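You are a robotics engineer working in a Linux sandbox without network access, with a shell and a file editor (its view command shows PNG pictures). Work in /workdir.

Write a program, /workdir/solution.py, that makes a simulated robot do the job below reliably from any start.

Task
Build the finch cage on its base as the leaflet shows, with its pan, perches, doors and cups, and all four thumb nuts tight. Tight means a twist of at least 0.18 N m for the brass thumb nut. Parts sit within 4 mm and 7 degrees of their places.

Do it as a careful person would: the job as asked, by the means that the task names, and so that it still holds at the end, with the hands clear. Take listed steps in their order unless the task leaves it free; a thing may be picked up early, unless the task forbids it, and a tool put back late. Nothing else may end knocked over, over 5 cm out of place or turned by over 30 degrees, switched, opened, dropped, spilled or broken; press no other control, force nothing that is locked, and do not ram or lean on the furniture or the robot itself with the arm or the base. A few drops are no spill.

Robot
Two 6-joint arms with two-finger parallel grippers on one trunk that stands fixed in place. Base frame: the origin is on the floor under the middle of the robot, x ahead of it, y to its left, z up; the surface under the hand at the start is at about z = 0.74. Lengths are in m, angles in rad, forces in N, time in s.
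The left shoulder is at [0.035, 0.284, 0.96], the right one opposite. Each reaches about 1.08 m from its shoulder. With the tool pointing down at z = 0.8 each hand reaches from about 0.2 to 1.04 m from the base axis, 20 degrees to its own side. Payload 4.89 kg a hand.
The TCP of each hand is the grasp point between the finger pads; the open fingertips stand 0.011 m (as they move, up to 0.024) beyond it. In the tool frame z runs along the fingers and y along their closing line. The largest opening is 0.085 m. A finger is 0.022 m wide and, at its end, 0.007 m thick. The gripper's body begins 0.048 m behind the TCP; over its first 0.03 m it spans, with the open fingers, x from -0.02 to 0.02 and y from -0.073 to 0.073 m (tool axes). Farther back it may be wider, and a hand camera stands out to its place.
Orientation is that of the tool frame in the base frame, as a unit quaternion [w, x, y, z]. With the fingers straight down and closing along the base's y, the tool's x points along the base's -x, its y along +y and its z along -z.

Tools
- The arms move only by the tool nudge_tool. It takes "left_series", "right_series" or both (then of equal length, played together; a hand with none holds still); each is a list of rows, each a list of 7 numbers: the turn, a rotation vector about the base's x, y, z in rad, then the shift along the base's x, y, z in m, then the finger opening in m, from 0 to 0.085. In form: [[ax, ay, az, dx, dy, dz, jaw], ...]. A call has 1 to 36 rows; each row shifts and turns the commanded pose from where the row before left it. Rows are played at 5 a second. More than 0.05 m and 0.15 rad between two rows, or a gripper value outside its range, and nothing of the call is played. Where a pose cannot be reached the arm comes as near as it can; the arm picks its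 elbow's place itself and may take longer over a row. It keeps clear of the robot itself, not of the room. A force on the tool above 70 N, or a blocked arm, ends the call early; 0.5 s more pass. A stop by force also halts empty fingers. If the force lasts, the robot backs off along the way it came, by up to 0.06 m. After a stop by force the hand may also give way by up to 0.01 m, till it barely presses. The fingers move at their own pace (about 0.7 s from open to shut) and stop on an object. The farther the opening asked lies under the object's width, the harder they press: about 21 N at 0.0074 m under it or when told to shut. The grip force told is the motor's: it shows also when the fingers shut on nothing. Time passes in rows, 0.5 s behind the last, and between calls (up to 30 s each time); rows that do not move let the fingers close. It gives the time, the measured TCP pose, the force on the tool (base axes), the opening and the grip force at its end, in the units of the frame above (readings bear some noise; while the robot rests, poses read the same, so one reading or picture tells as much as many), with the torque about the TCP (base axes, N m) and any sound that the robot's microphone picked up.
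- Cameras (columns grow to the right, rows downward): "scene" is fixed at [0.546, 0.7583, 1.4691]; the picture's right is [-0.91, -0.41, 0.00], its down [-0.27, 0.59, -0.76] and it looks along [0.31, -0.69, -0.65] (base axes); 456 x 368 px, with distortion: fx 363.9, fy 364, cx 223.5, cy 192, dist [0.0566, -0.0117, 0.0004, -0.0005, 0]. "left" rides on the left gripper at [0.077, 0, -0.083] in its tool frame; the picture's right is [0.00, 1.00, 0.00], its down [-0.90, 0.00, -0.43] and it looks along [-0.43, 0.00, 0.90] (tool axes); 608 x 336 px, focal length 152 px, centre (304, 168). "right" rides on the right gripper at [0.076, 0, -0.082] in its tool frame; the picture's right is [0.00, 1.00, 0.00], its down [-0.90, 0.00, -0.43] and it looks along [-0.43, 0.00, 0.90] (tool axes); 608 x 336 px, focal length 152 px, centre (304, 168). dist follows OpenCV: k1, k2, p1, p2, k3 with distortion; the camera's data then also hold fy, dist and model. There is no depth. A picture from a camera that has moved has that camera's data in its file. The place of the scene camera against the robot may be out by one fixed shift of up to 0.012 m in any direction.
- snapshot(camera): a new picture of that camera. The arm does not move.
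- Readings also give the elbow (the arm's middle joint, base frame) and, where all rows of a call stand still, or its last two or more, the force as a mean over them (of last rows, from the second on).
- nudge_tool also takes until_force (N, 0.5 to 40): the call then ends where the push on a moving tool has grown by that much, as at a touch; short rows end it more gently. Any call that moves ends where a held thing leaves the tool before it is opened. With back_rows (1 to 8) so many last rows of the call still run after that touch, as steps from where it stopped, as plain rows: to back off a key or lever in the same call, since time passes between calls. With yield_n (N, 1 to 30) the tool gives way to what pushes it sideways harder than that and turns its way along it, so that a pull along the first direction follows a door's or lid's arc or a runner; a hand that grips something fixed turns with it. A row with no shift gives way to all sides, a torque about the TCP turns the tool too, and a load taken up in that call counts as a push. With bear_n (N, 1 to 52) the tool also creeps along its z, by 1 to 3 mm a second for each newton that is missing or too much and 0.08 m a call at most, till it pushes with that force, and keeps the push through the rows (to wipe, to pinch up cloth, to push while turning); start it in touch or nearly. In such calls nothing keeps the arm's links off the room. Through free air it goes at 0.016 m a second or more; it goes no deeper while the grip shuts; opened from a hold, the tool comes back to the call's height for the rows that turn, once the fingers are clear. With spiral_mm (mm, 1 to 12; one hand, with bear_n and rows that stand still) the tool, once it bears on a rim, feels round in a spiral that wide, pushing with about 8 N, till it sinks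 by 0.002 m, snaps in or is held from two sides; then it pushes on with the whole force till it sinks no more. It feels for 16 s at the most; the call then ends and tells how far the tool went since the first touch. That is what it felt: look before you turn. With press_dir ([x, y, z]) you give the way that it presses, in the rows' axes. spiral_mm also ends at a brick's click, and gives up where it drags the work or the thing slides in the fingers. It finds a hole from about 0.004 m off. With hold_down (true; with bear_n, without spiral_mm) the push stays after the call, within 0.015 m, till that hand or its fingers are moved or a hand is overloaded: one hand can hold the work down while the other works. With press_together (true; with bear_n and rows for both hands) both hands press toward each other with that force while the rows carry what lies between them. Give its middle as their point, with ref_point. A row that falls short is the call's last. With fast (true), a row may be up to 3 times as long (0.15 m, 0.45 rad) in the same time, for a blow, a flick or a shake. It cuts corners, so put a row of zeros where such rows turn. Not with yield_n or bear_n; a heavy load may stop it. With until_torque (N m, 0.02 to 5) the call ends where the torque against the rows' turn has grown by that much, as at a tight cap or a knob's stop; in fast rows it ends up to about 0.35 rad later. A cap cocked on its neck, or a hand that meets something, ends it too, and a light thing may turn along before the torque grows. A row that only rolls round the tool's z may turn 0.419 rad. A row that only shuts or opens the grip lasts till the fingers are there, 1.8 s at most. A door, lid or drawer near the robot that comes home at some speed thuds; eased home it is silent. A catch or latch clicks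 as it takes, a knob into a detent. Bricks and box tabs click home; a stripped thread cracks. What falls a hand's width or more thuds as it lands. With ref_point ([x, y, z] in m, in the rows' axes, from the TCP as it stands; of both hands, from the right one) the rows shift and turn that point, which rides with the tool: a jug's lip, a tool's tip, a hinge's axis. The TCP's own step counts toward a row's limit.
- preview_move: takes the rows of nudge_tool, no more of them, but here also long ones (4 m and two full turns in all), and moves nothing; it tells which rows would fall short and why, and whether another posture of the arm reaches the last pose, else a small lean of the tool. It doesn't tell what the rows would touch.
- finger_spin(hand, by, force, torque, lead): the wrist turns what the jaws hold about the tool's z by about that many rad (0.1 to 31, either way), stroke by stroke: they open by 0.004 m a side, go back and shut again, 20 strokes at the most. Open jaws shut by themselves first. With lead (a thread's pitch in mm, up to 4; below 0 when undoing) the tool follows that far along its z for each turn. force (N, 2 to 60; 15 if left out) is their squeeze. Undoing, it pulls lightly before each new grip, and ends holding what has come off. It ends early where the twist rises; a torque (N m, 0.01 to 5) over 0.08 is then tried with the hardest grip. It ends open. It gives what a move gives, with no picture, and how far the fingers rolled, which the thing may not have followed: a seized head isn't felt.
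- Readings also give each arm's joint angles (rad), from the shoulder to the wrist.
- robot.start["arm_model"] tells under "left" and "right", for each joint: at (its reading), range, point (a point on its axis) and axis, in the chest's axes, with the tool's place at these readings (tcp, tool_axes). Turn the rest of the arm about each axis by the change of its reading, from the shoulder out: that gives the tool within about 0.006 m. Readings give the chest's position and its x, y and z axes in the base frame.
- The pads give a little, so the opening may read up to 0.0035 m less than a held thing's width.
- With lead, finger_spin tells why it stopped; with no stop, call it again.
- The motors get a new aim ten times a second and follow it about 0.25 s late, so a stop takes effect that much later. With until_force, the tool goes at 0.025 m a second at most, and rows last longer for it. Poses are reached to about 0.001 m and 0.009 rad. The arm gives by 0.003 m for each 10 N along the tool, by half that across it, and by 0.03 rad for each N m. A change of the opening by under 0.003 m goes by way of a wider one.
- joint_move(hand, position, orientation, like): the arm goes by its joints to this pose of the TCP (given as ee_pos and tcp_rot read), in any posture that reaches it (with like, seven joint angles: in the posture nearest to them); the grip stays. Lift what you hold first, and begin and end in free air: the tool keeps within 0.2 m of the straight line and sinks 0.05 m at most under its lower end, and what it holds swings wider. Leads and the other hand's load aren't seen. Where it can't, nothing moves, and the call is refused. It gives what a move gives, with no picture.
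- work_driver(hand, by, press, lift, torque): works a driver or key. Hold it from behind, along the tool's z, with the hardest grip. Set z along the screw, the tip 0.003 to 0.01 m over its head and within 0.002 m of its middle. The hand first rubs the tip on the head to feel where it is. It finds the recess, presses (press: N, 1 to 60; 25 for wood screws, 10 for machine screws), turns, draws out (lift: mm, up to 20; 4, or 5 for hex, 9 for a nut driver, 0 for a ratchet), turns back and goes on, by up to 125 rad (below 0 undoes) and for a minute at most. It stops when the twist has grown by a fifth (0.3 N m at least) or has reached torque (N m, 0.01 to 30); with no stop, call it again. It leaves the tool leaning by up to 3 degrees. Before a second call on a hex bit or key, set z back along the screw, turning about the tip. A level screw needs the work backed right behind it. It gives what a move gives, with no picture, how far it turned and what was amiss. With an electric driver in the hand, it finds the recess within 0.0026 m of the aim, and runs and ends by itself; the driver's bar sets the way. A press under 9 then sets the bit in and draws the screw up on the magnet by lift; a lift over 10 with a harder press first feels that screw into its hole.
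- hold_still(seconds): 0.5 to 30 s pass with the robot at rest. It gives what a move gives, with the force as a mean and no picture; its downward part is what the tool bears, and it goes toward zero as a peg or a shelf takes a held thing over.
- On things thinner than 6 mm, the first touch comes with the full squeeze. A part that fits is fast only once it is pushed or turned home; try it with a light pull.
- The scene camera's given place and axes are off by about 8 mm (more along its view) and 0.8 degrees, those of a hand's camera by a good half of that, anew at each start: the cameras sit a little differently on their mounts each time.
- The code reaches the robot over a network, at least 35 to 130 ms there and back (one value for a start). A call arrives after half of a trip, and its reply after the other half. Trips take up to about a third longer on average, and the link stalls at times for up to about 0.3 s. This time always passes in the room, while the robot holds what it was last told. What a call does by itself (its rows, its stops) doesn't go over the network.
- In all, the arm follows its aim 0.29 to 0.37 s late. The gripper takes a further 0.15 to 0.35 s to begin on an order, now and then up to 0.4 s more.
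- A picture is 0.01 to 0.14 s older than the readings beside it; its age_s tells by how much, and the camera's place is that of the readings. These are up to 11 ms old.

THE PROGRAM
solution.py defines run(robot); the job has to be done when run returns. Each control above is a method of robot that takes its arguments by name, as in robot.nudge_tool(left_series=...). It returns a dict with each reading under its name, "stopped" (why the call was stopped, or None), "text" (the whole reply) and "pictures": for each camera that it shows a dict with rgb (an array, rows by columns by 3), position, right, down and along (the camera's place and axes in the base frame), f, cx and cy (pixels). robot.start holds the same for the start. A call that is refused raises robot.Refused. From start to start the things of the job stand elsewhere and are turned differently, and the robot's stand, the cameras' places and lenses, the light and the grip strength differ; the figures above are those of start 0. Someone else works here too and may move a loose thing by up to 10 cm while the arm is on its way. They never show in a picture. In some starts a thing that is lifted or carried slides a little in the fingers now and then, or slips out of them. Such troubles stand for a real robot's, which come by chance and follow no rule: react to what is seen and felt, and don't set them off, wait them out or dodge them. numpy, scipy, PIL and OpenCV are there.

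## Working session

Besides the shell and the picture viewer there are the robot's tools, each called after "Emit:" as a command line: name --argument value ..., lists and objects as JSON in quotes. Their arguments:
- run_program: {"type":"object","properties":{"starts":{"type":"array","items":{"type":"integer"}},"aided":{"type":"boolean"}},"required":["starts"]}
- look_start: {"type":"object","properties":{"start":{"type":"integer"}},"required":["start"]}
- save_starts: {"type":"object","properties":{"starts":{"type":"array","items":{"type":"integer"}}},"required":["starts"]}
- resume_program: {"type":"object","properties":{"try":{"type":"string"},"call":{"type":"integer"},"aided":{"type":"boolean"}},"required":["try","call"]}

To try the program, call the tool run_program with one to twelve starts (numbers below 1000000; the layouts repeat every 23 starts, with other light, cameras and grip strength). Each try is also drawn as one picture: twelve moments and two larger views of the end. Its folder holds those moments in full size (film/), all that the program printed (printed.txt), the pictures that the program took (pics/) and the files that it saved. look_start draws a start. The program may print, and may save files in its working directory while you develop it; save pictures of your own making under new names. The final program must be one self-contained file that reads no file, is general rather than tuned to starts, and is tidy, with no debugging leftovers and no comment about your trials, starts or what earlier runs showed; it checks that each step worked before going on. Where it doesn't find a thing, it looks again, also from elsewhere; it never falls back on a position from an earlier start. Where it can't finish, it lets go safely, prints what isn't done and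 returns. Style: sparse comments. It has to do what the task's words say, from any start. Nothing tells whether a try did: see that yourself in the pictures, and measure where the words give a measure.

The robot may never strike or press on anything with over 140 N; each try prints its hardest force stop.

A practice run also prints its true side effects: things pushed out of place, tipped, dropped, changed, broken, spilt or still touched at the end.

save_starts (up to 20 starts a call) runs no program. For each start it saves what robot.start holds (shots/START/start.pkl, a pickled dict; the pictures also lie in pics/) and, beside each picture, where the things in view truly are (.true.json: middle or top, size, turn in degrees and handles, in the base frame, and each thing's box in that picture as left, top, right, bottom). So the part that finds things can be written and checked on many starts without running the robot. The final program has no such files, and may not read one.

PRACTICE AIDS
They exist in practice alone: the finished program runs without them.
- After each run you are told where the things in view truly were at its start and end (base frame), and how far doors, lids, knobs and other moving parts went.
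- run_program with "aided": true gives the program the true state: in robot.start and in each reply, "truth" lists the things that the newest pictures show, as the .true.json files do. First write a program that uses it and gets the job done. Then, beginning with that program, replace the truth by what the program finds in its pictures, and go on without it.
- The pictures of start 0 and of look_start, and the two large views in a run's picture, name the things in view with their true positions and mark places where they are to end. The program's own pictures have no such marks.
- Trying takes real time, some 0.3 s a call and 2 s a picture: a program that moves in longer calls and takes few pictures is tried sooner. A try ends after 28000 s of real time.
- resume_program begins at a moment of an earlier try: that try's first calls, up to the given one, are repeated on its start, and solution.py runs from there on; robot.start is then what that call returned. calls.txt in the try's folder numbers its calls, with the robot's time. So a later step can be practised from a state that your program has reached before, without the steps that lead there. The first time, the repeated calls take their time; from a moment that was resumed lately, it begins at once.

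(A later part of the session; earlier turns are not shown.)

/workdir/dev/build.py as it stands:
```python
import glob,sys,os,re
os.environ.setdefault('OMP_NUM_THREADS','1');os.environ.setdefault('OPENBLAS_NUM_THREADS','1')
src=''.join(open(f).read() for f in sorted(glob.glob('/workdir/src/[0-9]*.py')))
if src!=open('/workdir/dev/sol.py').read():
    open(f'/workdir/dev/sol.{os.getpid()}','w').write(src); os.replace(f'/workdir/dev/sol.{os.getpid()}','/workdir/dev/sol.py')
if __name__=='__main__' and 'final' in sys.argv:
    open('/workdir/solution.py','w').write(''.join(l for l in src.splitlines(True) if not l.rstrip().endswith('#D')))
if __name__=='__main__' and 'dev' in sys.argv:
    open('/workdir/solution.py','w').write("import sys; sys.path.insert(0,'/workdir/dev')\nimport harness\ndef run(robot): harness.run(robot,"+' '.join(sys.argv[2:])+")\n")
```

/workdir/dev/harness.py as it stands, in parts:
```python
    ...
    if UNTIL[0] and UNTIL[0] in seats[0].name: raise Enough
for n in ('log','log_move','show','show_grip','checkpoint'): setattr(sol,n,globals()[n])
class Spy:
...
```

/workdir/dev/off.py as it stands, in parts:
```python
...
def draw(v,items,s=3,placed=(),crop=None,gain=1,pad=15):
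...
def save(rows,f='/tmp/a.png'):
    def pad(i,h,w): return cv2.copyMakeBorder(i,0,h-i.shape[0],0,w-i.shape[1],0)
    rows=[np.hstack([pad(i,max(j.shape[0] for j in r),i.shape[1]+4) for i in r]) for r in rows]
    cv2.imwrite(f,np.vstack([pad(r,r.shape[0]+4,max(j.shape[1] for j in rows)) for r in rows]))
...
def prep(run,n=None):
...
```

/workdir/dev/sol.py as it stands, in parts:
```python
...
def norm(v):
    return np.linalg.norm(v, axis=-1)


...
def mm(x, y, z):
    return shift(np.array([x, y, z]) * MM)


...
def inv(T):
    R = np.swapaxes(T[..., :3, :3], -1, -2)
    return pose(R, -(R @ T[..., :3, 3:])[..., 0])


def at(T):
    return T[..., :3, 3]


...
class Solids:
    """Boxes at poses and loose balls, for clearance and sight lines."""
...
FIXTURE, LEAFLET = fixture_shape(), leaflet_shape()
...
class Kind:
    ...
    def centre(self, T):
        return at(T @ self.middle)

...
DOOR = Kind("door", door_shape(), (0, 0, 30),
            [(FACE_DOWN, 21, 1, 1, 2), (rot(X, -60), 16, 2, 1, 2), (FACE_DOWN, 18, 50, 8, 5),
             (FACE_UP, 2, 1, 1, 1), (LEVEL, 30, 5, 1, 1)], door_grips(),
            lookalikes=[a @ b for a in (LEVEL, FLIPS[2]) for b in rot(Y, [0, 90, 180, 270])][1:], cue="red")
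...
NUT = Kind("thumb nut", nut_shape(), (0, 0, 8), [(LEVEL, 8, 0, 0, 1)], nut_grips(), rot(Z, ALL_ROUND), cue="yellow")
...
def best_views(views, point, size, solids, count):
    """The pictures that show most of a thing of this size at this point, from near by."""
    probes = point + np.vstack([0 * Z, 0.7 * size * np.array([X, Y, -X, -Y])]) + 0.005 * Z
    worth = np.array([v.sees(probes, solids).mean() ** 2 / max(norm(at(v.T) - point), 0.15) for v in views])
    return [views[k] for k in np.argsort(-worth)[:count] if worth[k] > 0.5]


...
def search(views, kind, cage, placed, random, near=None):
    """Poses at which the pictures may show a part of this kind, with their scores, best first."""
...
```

Emit:
run_program --starts '[10,11,12,15]' --aided true

```text
start 10: the program ran to its end; ended at 115 s after 62 calls; force stops 0; side effects: fc drawer is still touched; picture: runs/017_start10/film.png
truly, at the start (base frame, m): zinc sand pan middle [0.695, -0.1, 0.763], turned -90.0 degrees; grooved post middle [0.865, 0.125, 0.824], turned -90.0 degrees; grooved post middle [0.865, -0.325, 0.824], turned -90.0 degrees; grooved post middle [0.865, 0.187, 0.824], turned -90.0 degrees; grooved post middle [0.865, -0.387, 0.824], turned -90.0 degrees; cage front middle [0.953, 0.233, 0.821], turned -90.0 degrees; cage back middle [1.021, 0.233, 0.821], turned 90.0 degrees; ringed cage end middle [0.768, 0.297, 0.772], turned -123.0 degrees; yellow seed cup middle [0.885, 0.357, 0.759], turned -118.0 degrees; sliding mesh door middle [0.63, 0.196, 0.763], turned 79.0 degrees; wooden perch middle [0.704, -0.365, 0.769], turned 0.0 degrees; ringed cage end middle [0.674, -0.574, 0.758], turned 167.0 degrees; blue water cup middle [0.654, -0.368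, 0.771], turned -166.0 degrees; sliding mesh door middle [0.915, 0.183, 0.763], turned -86.0 degrees; wooden perch middle [0.769, -0.365, 0.769], turned 0.0 degrees; cage roof middle [1.038, -0.463, 0.776], turned -165.0 degrees
truly, at the end (base frame, m): zinc sand pan middle [0.695, -0.1, 0.803], turned -90.0 degrees; grooved post middle [0.865, 0.125, 0.824], turned -90.0 degrees; grooved post middle [0.865, -0.325, 0.824], turned -90.0 degrees; grooved post middle [0.865, 0.187, 0.824], turned -90.0 degrees; grooved post middle [0.865, -0.387, 0.824], turned -90.0 degrees; cage front middle [0.953, 0.233, 0.821], turned -90.0 degrees; cage back middle [1.021, 0.233, 0.821], turned 90.0 degrees; ringed cage end middle [0.768, 0.297, 0.772], turned -123.0 degrees; yellow seed cup middle [0.885, 0.357, 0.759], turned -118.0 degrees; sliding mesh door middle [0.63, 0.196, 0.763], turned 79.0 degrees; wooden perch middle [0.704, -0.365, 0.769], turned 0.0 degrees; ringed cage end middle [0.674, -0.574, 0.758], turned 167.0 degrees; blue water cup middle [0.654, -0.368, 0.771], turned -166.0 degrees; sliding mesh door middle [0.915, 0.183, 0.763], turned -86.0 degrees; wooden perch middle [0.769, -0.365, 0.769], turned 0.0 degrees; cage roof middle [1.038, -0.463, 0.776], turned -165.0 degrees

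start 11: the program ran to its end; ended at 117 s after 63 calls; force stops 0; side effects: fc drawer is still touched; picture: runs/017_start11/film.png
truly, at the start (base frame, m): zinc sand pan middle [0.695, 0.0, 0.763], turned -90.0 degrees; grooved post middle [0.865, 0.225, 0.824], turned -90.0 degrees; grooved post middle [0.865, -0.225, 0.824], turned -90.0 degrees; grooved post middle [0.865, 0.287, 0.824], turned -90.0 degrees; grooved post middle [0.865, -0.287, 0.824], turned -90.0 degrees; cage front middle [0.953, 0.333, 0.821], turned -90.0 degrees; cage back middle [1.021, 0.333, 0.821], turned 90.0 degrees; ringed cage end middle [0.806, 0.42, 0.776], turned -119.0 degrees; yellow seed cup middle [0.882, 0.381, 0.771], turned -156.0 degrees; sliding mesh door middle [0.641, 0.152, 0.763], turned 139.0 degrees; wooden perch middle [0.704, -0.265, 0.769], turned 0.0 degrees; ringed cage end middle [0.697, -0.432, 0.768], turned -164.0 degrees; blue water cup middle [0.854, -0.435, 0.771], turned -162.0 degrees; sliding mesh door middle [0.658, 0.302, 0.763], turned 83.0 degrees; wooden perch middle [0.769, -0.265, 0.769], turned 0.0 degrees; cage roof middle [1.041, -0.36, 0.776], turned -29.0 degrees
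truly, at the end (base frame, m): zinc sand pan middle [0.693, -0.001, 0.802], turned -90.0 degrees; grooved post middle [0.865, 0.225, 0.824], turned -90.0 degrees; grooved post middle [0.865, -0.225, 0.824], turned -90.0 degrees; grooved post middle [0.865, 0.287, 0.824], turned -90.0 degrees; grooved post middle [0.865, -0.287, 0.824], turned -90.0 degrees; cage front middle [0.953, 0.333, 0.821], turned -90.0 degrees; cage back middle [1.021, 0.333, 0.821], turned 90.0 degrees; ringed cage end middle [0.806, 0.42, 0.776], turned -119.0 degrees; yellow seed cup middle [0.882, 0.381, 0.771], turned -156.0 degrees; sliding mesh door middle [0.641, 0.152, 0.763], turned 139.0 degrees; wooden perch middle [0.704, -0.265, 0.769], turned 0.0 degrees; ringed cage end middle [0.697, -0.432, 0.768], turned -164.0 degrees; blue water cup middle [0.854, -0.435, 0.771], turned -162.0 degrees; sliding mesh door middle [0.658, 0.302, 0.763], turned 83.0 degrees; wooden perch middle [0.769, -0.265, 0.769], turned 0.0 degrees; cage roof middle [1.041, -0.36, 0.776], turned -29.0 degrees

start 12: the program ran to its end; ended at 120 s after 62 calls; force stops 0; side effects: fc drawer is still touched; picture: runs/017_start12/film.png
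truly, at the start (base frame, m): zinc sand pan middle [0.695, -0.05, 0.763], turned -90.0 degrees; grooved post middle [0.865, 0.175, 0.824], turned -90.0 degrees; grooved post middle [0.865, -0.275, 0.824], turned -90.0 degrees; grooved post middle [0.865, 0.237, 0.824], turned -90.0 degrees; grooved post middle [0.865, -0.337, 0.824], turned -90.0 degrees; cage front middle [0.953, 0.283, 0.821], turned -90.0 degrees; cage back middle [1.021, 0.283, 0.821], turned 90.0 degrees; ringed cage end middle [0.773, 0.332, 0.772], turned -143.0 degrees; yellow seed cup middle [0.851, 0.113, 0.771], turned 58.0 degrees; sliding mesh door middle [0.779, 0.219, 0.763], turned 164.0 degrees; wooden perch middle [0.704, -0.315, 0.769], turned 0.0 degrees; ringed cage end middle [0.75, -0.466, 0.77], turned 93.0 degrees; blue water cup middle [0.896, -0.467, 0.771], turned -22.0 degrees; sliding mesh door middle [0.641, 0.209, 0.763], turned -121.0 degrees; wooden perch middle [0.769, -0.315, 0.769], turned 0.0 degrees; cage roof middle [1.08, -0.405, 0.776], turned -164.0 degrees
truly, at the end (base frame, m): zinc sand pan middle [0.694, -0.052, 0.824], turned -90.0 degrees; grooved post middle [0.865, 0.175, 0.824], turned -90.0 degrees; grooved post middle [0.865, -0.275, 0.824], turned -90.0 degrees; grooved post middle [0.865, 0.237, 0.824], turned -90.0 degrees; grooved post middle [0.865, -0.337, 0.824], turned -90.0 degrees; cage front middle [0.953, 0.283, 0.821], turned -90.0 degrees; cage back middle [1.021, 0.283, 0.821], turned 90.0 degrees; ringed cage end middle [0.773, 0.332, 0.772], turned -143.0 degrees; yellow seed cup middle [0.851, 0.113, 0.771], turned 58.0 degrees; sliding mesh door middle [0.779, 0.219, 0.763], turned 164.0 degrees; wooden perch middle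 [0.704, -0.315, 0.769], turned 0.0 degrees; ringed cage end middle [0.75, -0.466, 0.77], turned 93.0 degrees; blue water cup middle [0.896, -0.467, 0.771], turned -22.0 degrees; sliding mesh door middle [0.641, 0.209, 0.763], turned -121.0 degrees; wooden perch middle [0.769, -0.315, 0.769], turned 0.0 degrees; cage roof middle [1.08, -0.405, 0.776], turned -164.0 degrees

start 15: the program ran to its end; ended at 213 s after 109 calls; force stops 0; side effects: fc drawer is still touched; picture: runs/017_start15/film.png
truly, at the start (base frame, m): zinc sand pan middle [0.695, 0.05, 0.763], turned -90.0 degrees; grooved post middle [0.865, 0.275, 0.824], turned -90.0 degrees; grooved post middle [0.865, -0.175, 0.824], turned -90.0 degrees; grooved post middle [0.865, 0.337, 0.824], turned -90.0 degrees; grooved post middle [0.865, -0.237, 0.824], turned -90.0 degrees; cage front middle [0.953, 0.383, 0.821], turned -90.0 degrees; cage back middle [1.021, 0.383, 0.821], turned 90.0 degrees; ringed cage end middle [0.669, 0.257, 0.772], turned -137.0 degrees; yellow seed cup middle [0.855, 0.48, 0.771], turned -150.0 degrees; sliding mesh door middle [0.732, 0.259, 0.763], turned 89.0 degrees; wooden perch middle [0.704, -0.215, 0.769], turned 0.0 degrees; ringed cage end middle [0.726, -0.463, 0.758], turned -2.0 degrees; blue water cup middle [0.863, -0.419, 0.759], turned -64.0 degrees; sliding mesh door middle [0.809, 0.261, 0.76], turned -100.0 degrees; wooden perch middle [0.769, -0.215, 0.769], turned 0.0 degrees; cage roof middle [1.062, -0.326, 0.776], turned -16.0 degrees
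truly, at the end (base frame, m): zinc sand pan middle [0.695, 0.049, 0.804], turned -90.0 degrees; grooved post middle [0.865, 0.275, 0.824], turned -90.0 degrees; grooved post middle [0.865, -0.175, 0.824], turned -90.0 degrees; grooved post middle [0.865, 0.337, 0.824], turned -90.0 degrees; grooved post middle [0.865, -0.237, 0.824], turned -90.0 degrees; cage front middle [0.953, 0.383, 0.821], turned -90.0 degrees; cage back middle [1.021, 0.383, 0.821], turned 90.0 degrees; ringed cage end middle [0.669, 0.257, 0.772], turned -137.0 degrees; yellow seed cup middle [0.855, 0.48, 0.771], turned -150.0 degrees; sliding mesh door middle [0.732, 0.259, 0.763], turned 89.0 degrees; wooden perch middle [0.704, -0.215, 0.769], turned 0.0 degrees; ringed cage end middle [0.726, -0.463, 0.758], turned -2.0 degrees; blue water cup middle [0.863, -0.419, 0.759], turned -64.0 degrees; sliding mesh door middle [0.809, 0.261, 0.76], turned -100.0 degrees; wooden perch middle [0.769, -0.215, 0.769], turned 0.0 degrees; cage roof middle [1.062, -0.326, 0.776], turned -16.0 degrees
```

```bash
cd /workdir/runs && tail -8 017_start10/log.txt | cut -c1-200; for r in 017_start*; do grep -E "cage|stock (door|end|yel|blue|thumb)" $r/log.txt | cut -c1-190; done
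```

```text
    self.measure(hand, [self.snap(hand)])
    ~~~~~~~~~~~~^^^^^^^^^^^^^^^^^^^^^^^^^
  File "/workdir/dev/sol.py", line 1581, in measure
    log_measure(self, hand, views)  #D
    ^^^^^^^^^^^
NameError: name 'log_measure' is not defined

62 END 115s cpu42 mem292 missing ['pan', 'rear left post']
52 cage [860.2 -100.3 751.3] [0.2 -0.2 1.0] 0.82
52 stock door 0.61[-230,296,21]t91E[-1,0,-1] 0.53[56,283,20]t91E[1,-1,-1] 0.37[-202,289,17]t79E[26,-7,-4]
52 stock end 0.68[-189,-486,26]t58E[0,-1,0] 0.67[-81,396,41]t66E[0,0,0] 0.41[242,-373,27]t95E[417,97,1]
52 stock yellow cup 0.71[25,457,7]t0E[-1,0,-1] 0.52[46,455,5]t71E[21,-2,-2]
52 stock blue cup 0.65[-206,-268,19]t1E[0,0,-1] 0.10[-55,558,6]t74E[151,826,-14]
52 stock thumb nut 0.83[-66,184,8]t1 0.80[4,-346,8]t1 0.79[-240,-175,8]t1 0.55[49,464,-4]t1 0.36[-258,-116,-4]t1
52 cage [859.8 0.5 751.4] [0.2 -0.2 2.0] 0.78
52 stock door 0.69[-203,302,22]t90E[-1,0,0] 0.63[-219,153,21]t90E[-1,1,0] 0.23[33,-39,22]t119E[245,-191,3]
52 stock end 0.69[-51,419,47]t84E[-1,1,0] 0.66[-159,-446,33]t50E[0,0,-1] 0.41[264,-420,29]t120E[416,12,-7]
52 stock yellow cup 0.64[23,381,19]t2E[0,0,-1] 0.50[44,380,18]t69E[21,0,-1]
52 stock blue cup 0.66[-6,-435,19]t0E[1,1,-1] 0.07[-12,563,7]t71E[-7,998,-13]
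52 stock thumb nut 0.81[15,153,8]t0 0.79[59,-168,8]t1 0.74[-33,303,8]t1 0.56[-66,-451,-4]t0 0.41[41,399,8]t2
52 cage [860.2 -50.8 751.5] [0.0 -0.4 0.7] 0.79
52 stock door 0.65[-81,268,22]t90E[0,-2,1] 0.63[-219,259,21]t90E[0,-1,0] 0.42[-73,295,19]t77E[7,23,-2]
52 stock end 0.71[-78,377,42]t67E[0,-1,1] 0.70[-123,-416,38]t58E[0,0,0]
52 stock yellow cup 0.76[-9,163,19]t1E[0,-1,-1] 0.53[9,175,21]t73E[18,11,1]
52 stock blue cup 0.61[36,-417,18]t1E[0,-1,-1] 0.11[-34,555,5]t72E[-71,971,-14]
52 stock thumb nut 0.80[-51,-168,8]t1 0.75[-236,-128,8]t1 0.75[-211,-242,8]t1 0.72[58,210,8]t1 0.50[5,168,8]t1
52 cage [861.0 49.0 751.5] [0.1 -0.5 1.0] 0.80
52 stock door 0.59[-128,209,21]t91E[1,-1,-1] 0.49[-46,210,15]t59E[1,-1,-2] 0.42[-100,209,20]t89E[28,-2,-2]
52 stock end 0.70[-134,-501,25]t58E[1,-1,-1] 0.65[-188,197,41]t68E[1,-1,0] 0.33[-242,184,58]t171E[-27,-24,35]
52 stock yellow cup 0.68[-5,430,19]t2E[1,-1,0] 0.46[12,443,6]t73E[18,12,-13]
52 stock blue cup 0.67[2,-469,7]t1E[1,-1,-1] 0.48[22,-475,6]t72E[21,-7,-2]
52 stock thumb nut 0.82[-47,-185,8]t1 0.82[-226,-169,8]t0 0.82[-178,455,-4]t0 0.80[-127,150,8]t1 0.35[22,452,-4]t0
98 stock door 0.61[-128,209,21]t90E[1,-1,0] 0.35[-94,212,23]t73E[38,3,2] 0.34[-74,211,5]t88E[-22,1,6]
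98 stock end 0.67[-189,197,41]t68E[1,-1,0] 0.62[-134,-501,26]t58E[1,-1,0] 0.49[258,-350,23]t57E[381,163,-3]
98 stock yellow cup 0.69[-5,430,19]t1E[1,-1,-1] 0.46[15,434,19]t72E[21,3,0]
98 stock blue cup 0.66[2,-469,7]t1E[1,-1,-1] 0.44[23,-461,9]t73E[21,7,1]
98 stock thumb nut 0.86[-178,455,-4]t1 0.84[-226,-169,8]t0 0.83[-47,-186,8]t1 0.79[-127,150,8]t0 0.42[16,436,8]t1
```

```bash
cd /workdir/dev && sed -i "s/for n in ('log','log_move',/for n in ('log','log_measure','show_slip','log_move',/" harness.py && cat > /tmp/t3.py <<'E'
from off import *
rows=[]
for run,K,p in (('017_start10',NUT,(49,464,-4)),('017_start11',NUT,(-66,-451,-4)),('017_start15',DOOR,(-46,210,15)),('016_start8',DOOR,(-209,325,15))):
    V,C=prep(run,26); pl=[(FIXTURE.boxes,C)]; c=at(C@mm(*p))
    B=best_views(V,c,.03,Solids(pl),5)
    T=min(search(V,K,C,pl,np.random.default_rng(0),c),key=lambda f:norm(K.centre(f[1])-c)); print(T[0],K.centre(inv(C)@T[1])*1e3,T[1][:3,2])
    rows.append([draw(v,[(K.shape,T[1])],6,crop='auto',pad=12 if K is NUT else 6,placed=pl) for v in B[:4]])
save(rows)
E
python3 - < /tmp/t3.py
```

```text
0.4828719522099703 [ 39.82 457.33  -4.06] [ 0. -0.  1.]
0.5729303049132576 [ -65.54 -450.98   -4.17] [ 0.01 -0.01  1.  ]
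0.4846573548584409 [-46.14 209.96  14.9 ] [-0.84  0.17  0.51]
0.48547166916757856 [-208.26  325.75   22.14] [-0.47 -0.88 -0.1 ]
```

View /tmp/a.png

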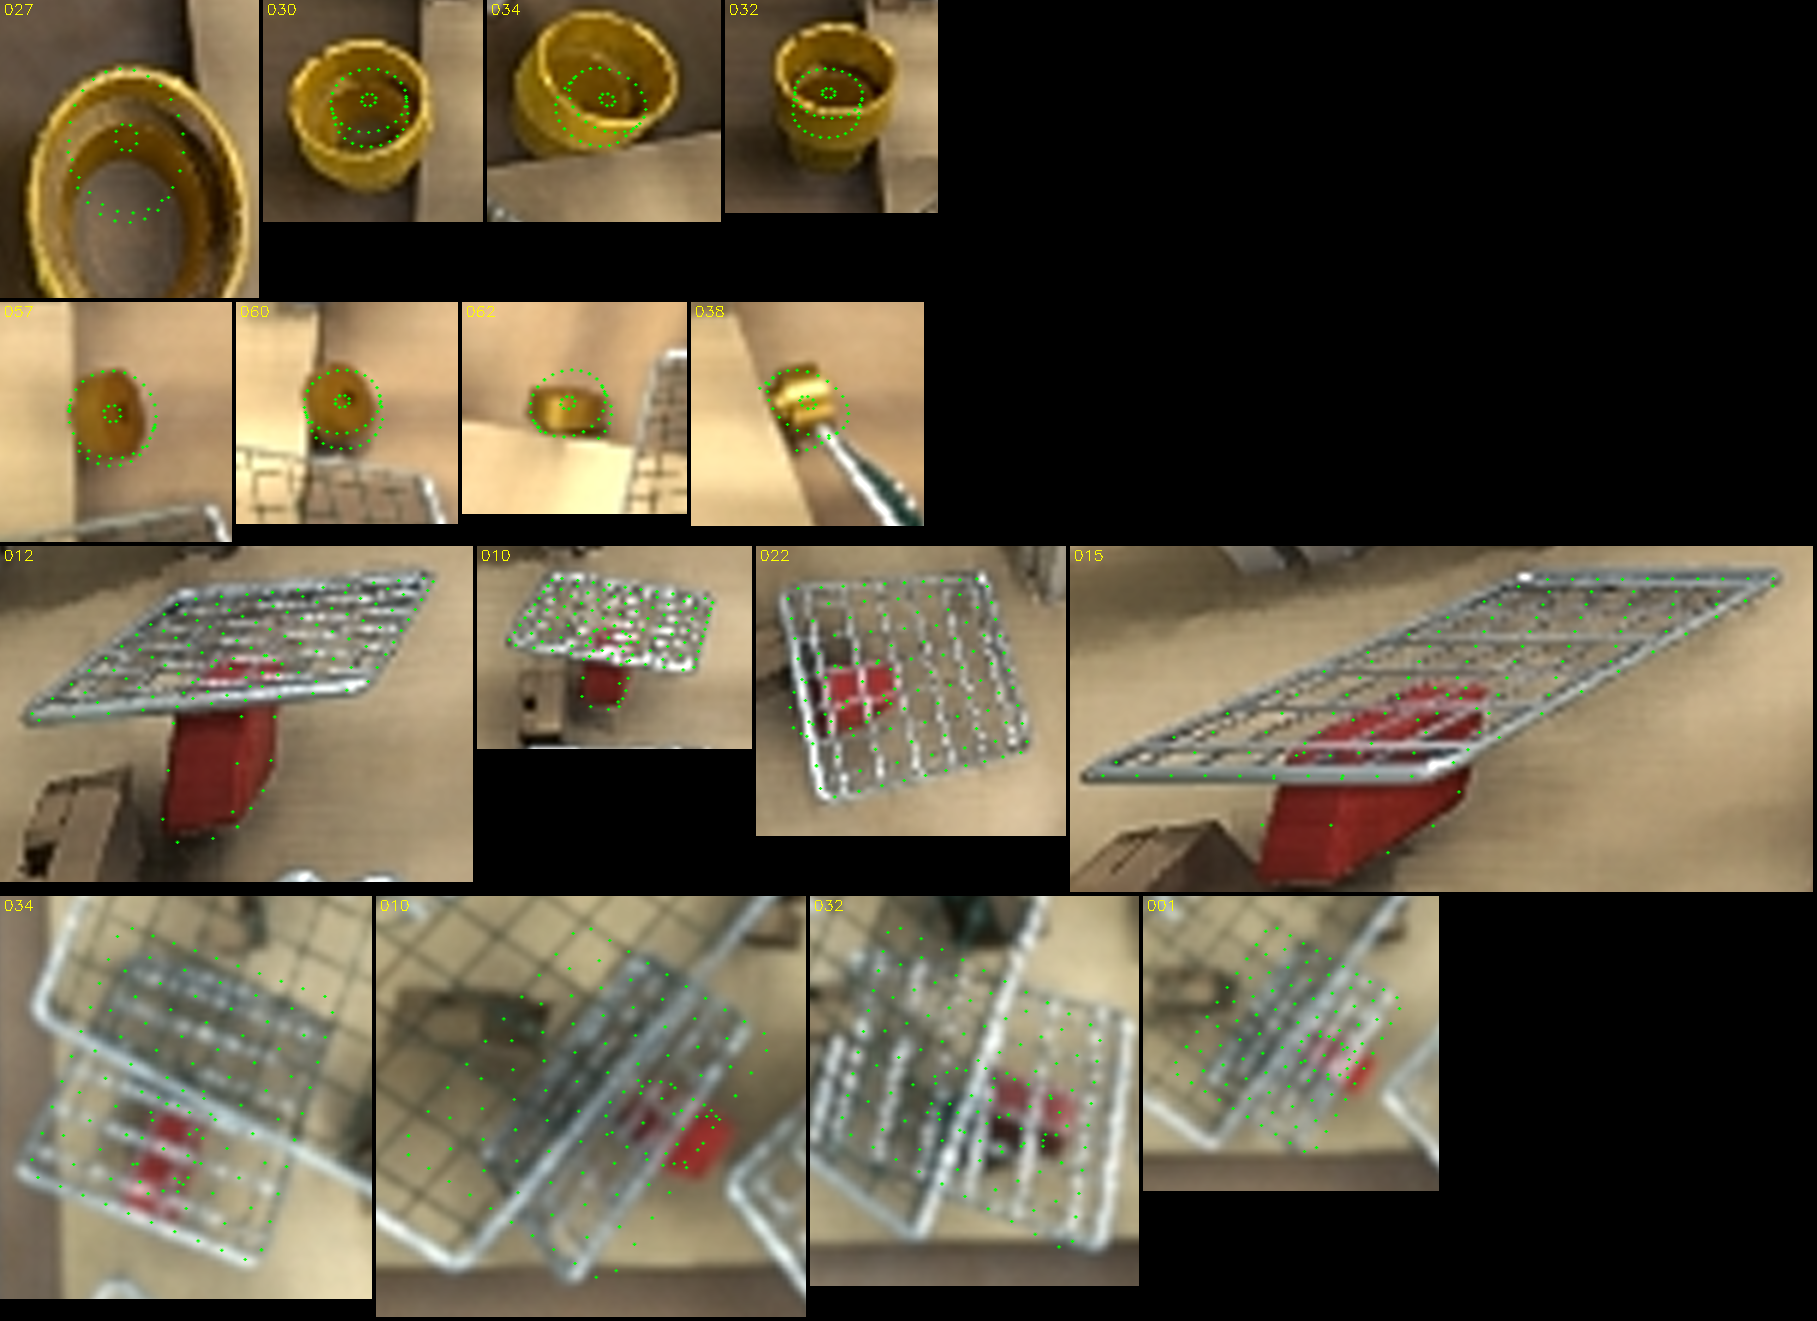

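```bash
cd /workdir; wc -l src/*.py dev/*.py; ls runs | tail -30
```

```text
   206 src/10_geom.py
   145 src/20_shape.py
   287 src/30_vision.py
   196 src/40_parts.py
    85 src/41_grips.py
   123 src/42_kinds.py
   168 src/45_find.py
   254 src/50_rig.py
   151 src/60_scout.py
   196 src/70_handle.py
   193 src/80_build.py
    19 dev/alltruth.py
    30 dev/ba.py
     9 dev/build.py
     9 dev/ed.py
    78 dev/fake.py
    42 dev/fitfix.py
    30 dev/fitp.py
    58 dev/fitp2.py
    79 dev/harness.py
    39 dev/kit.py
    30 dev/meas.py
     9 dev/mont.py
    72 dev/off.py
  2004 dev/sol.py
   816 dev/sol0.py
    20 dev/stock.py
    10 dev/tfind.py
     6 dev/up.py
    10 dev/vis.py
    65 dev/x_base.py
    40 dev/x_poses.py
  5479 total
006_start9
007_start1
007_start13
007_start14
007_start17
007_start18
007_start21
007_start22
007_start3
007_start4
007_start5
007_start7
007_start9
008_start1
008_start4
009_start18
010_start2
011_start2
012_start2
013_start2
014_start2
015_start23
016_start0
016_start2
016_start6
016_start8
017_start10
017_start11
017_start12
017_start15
```

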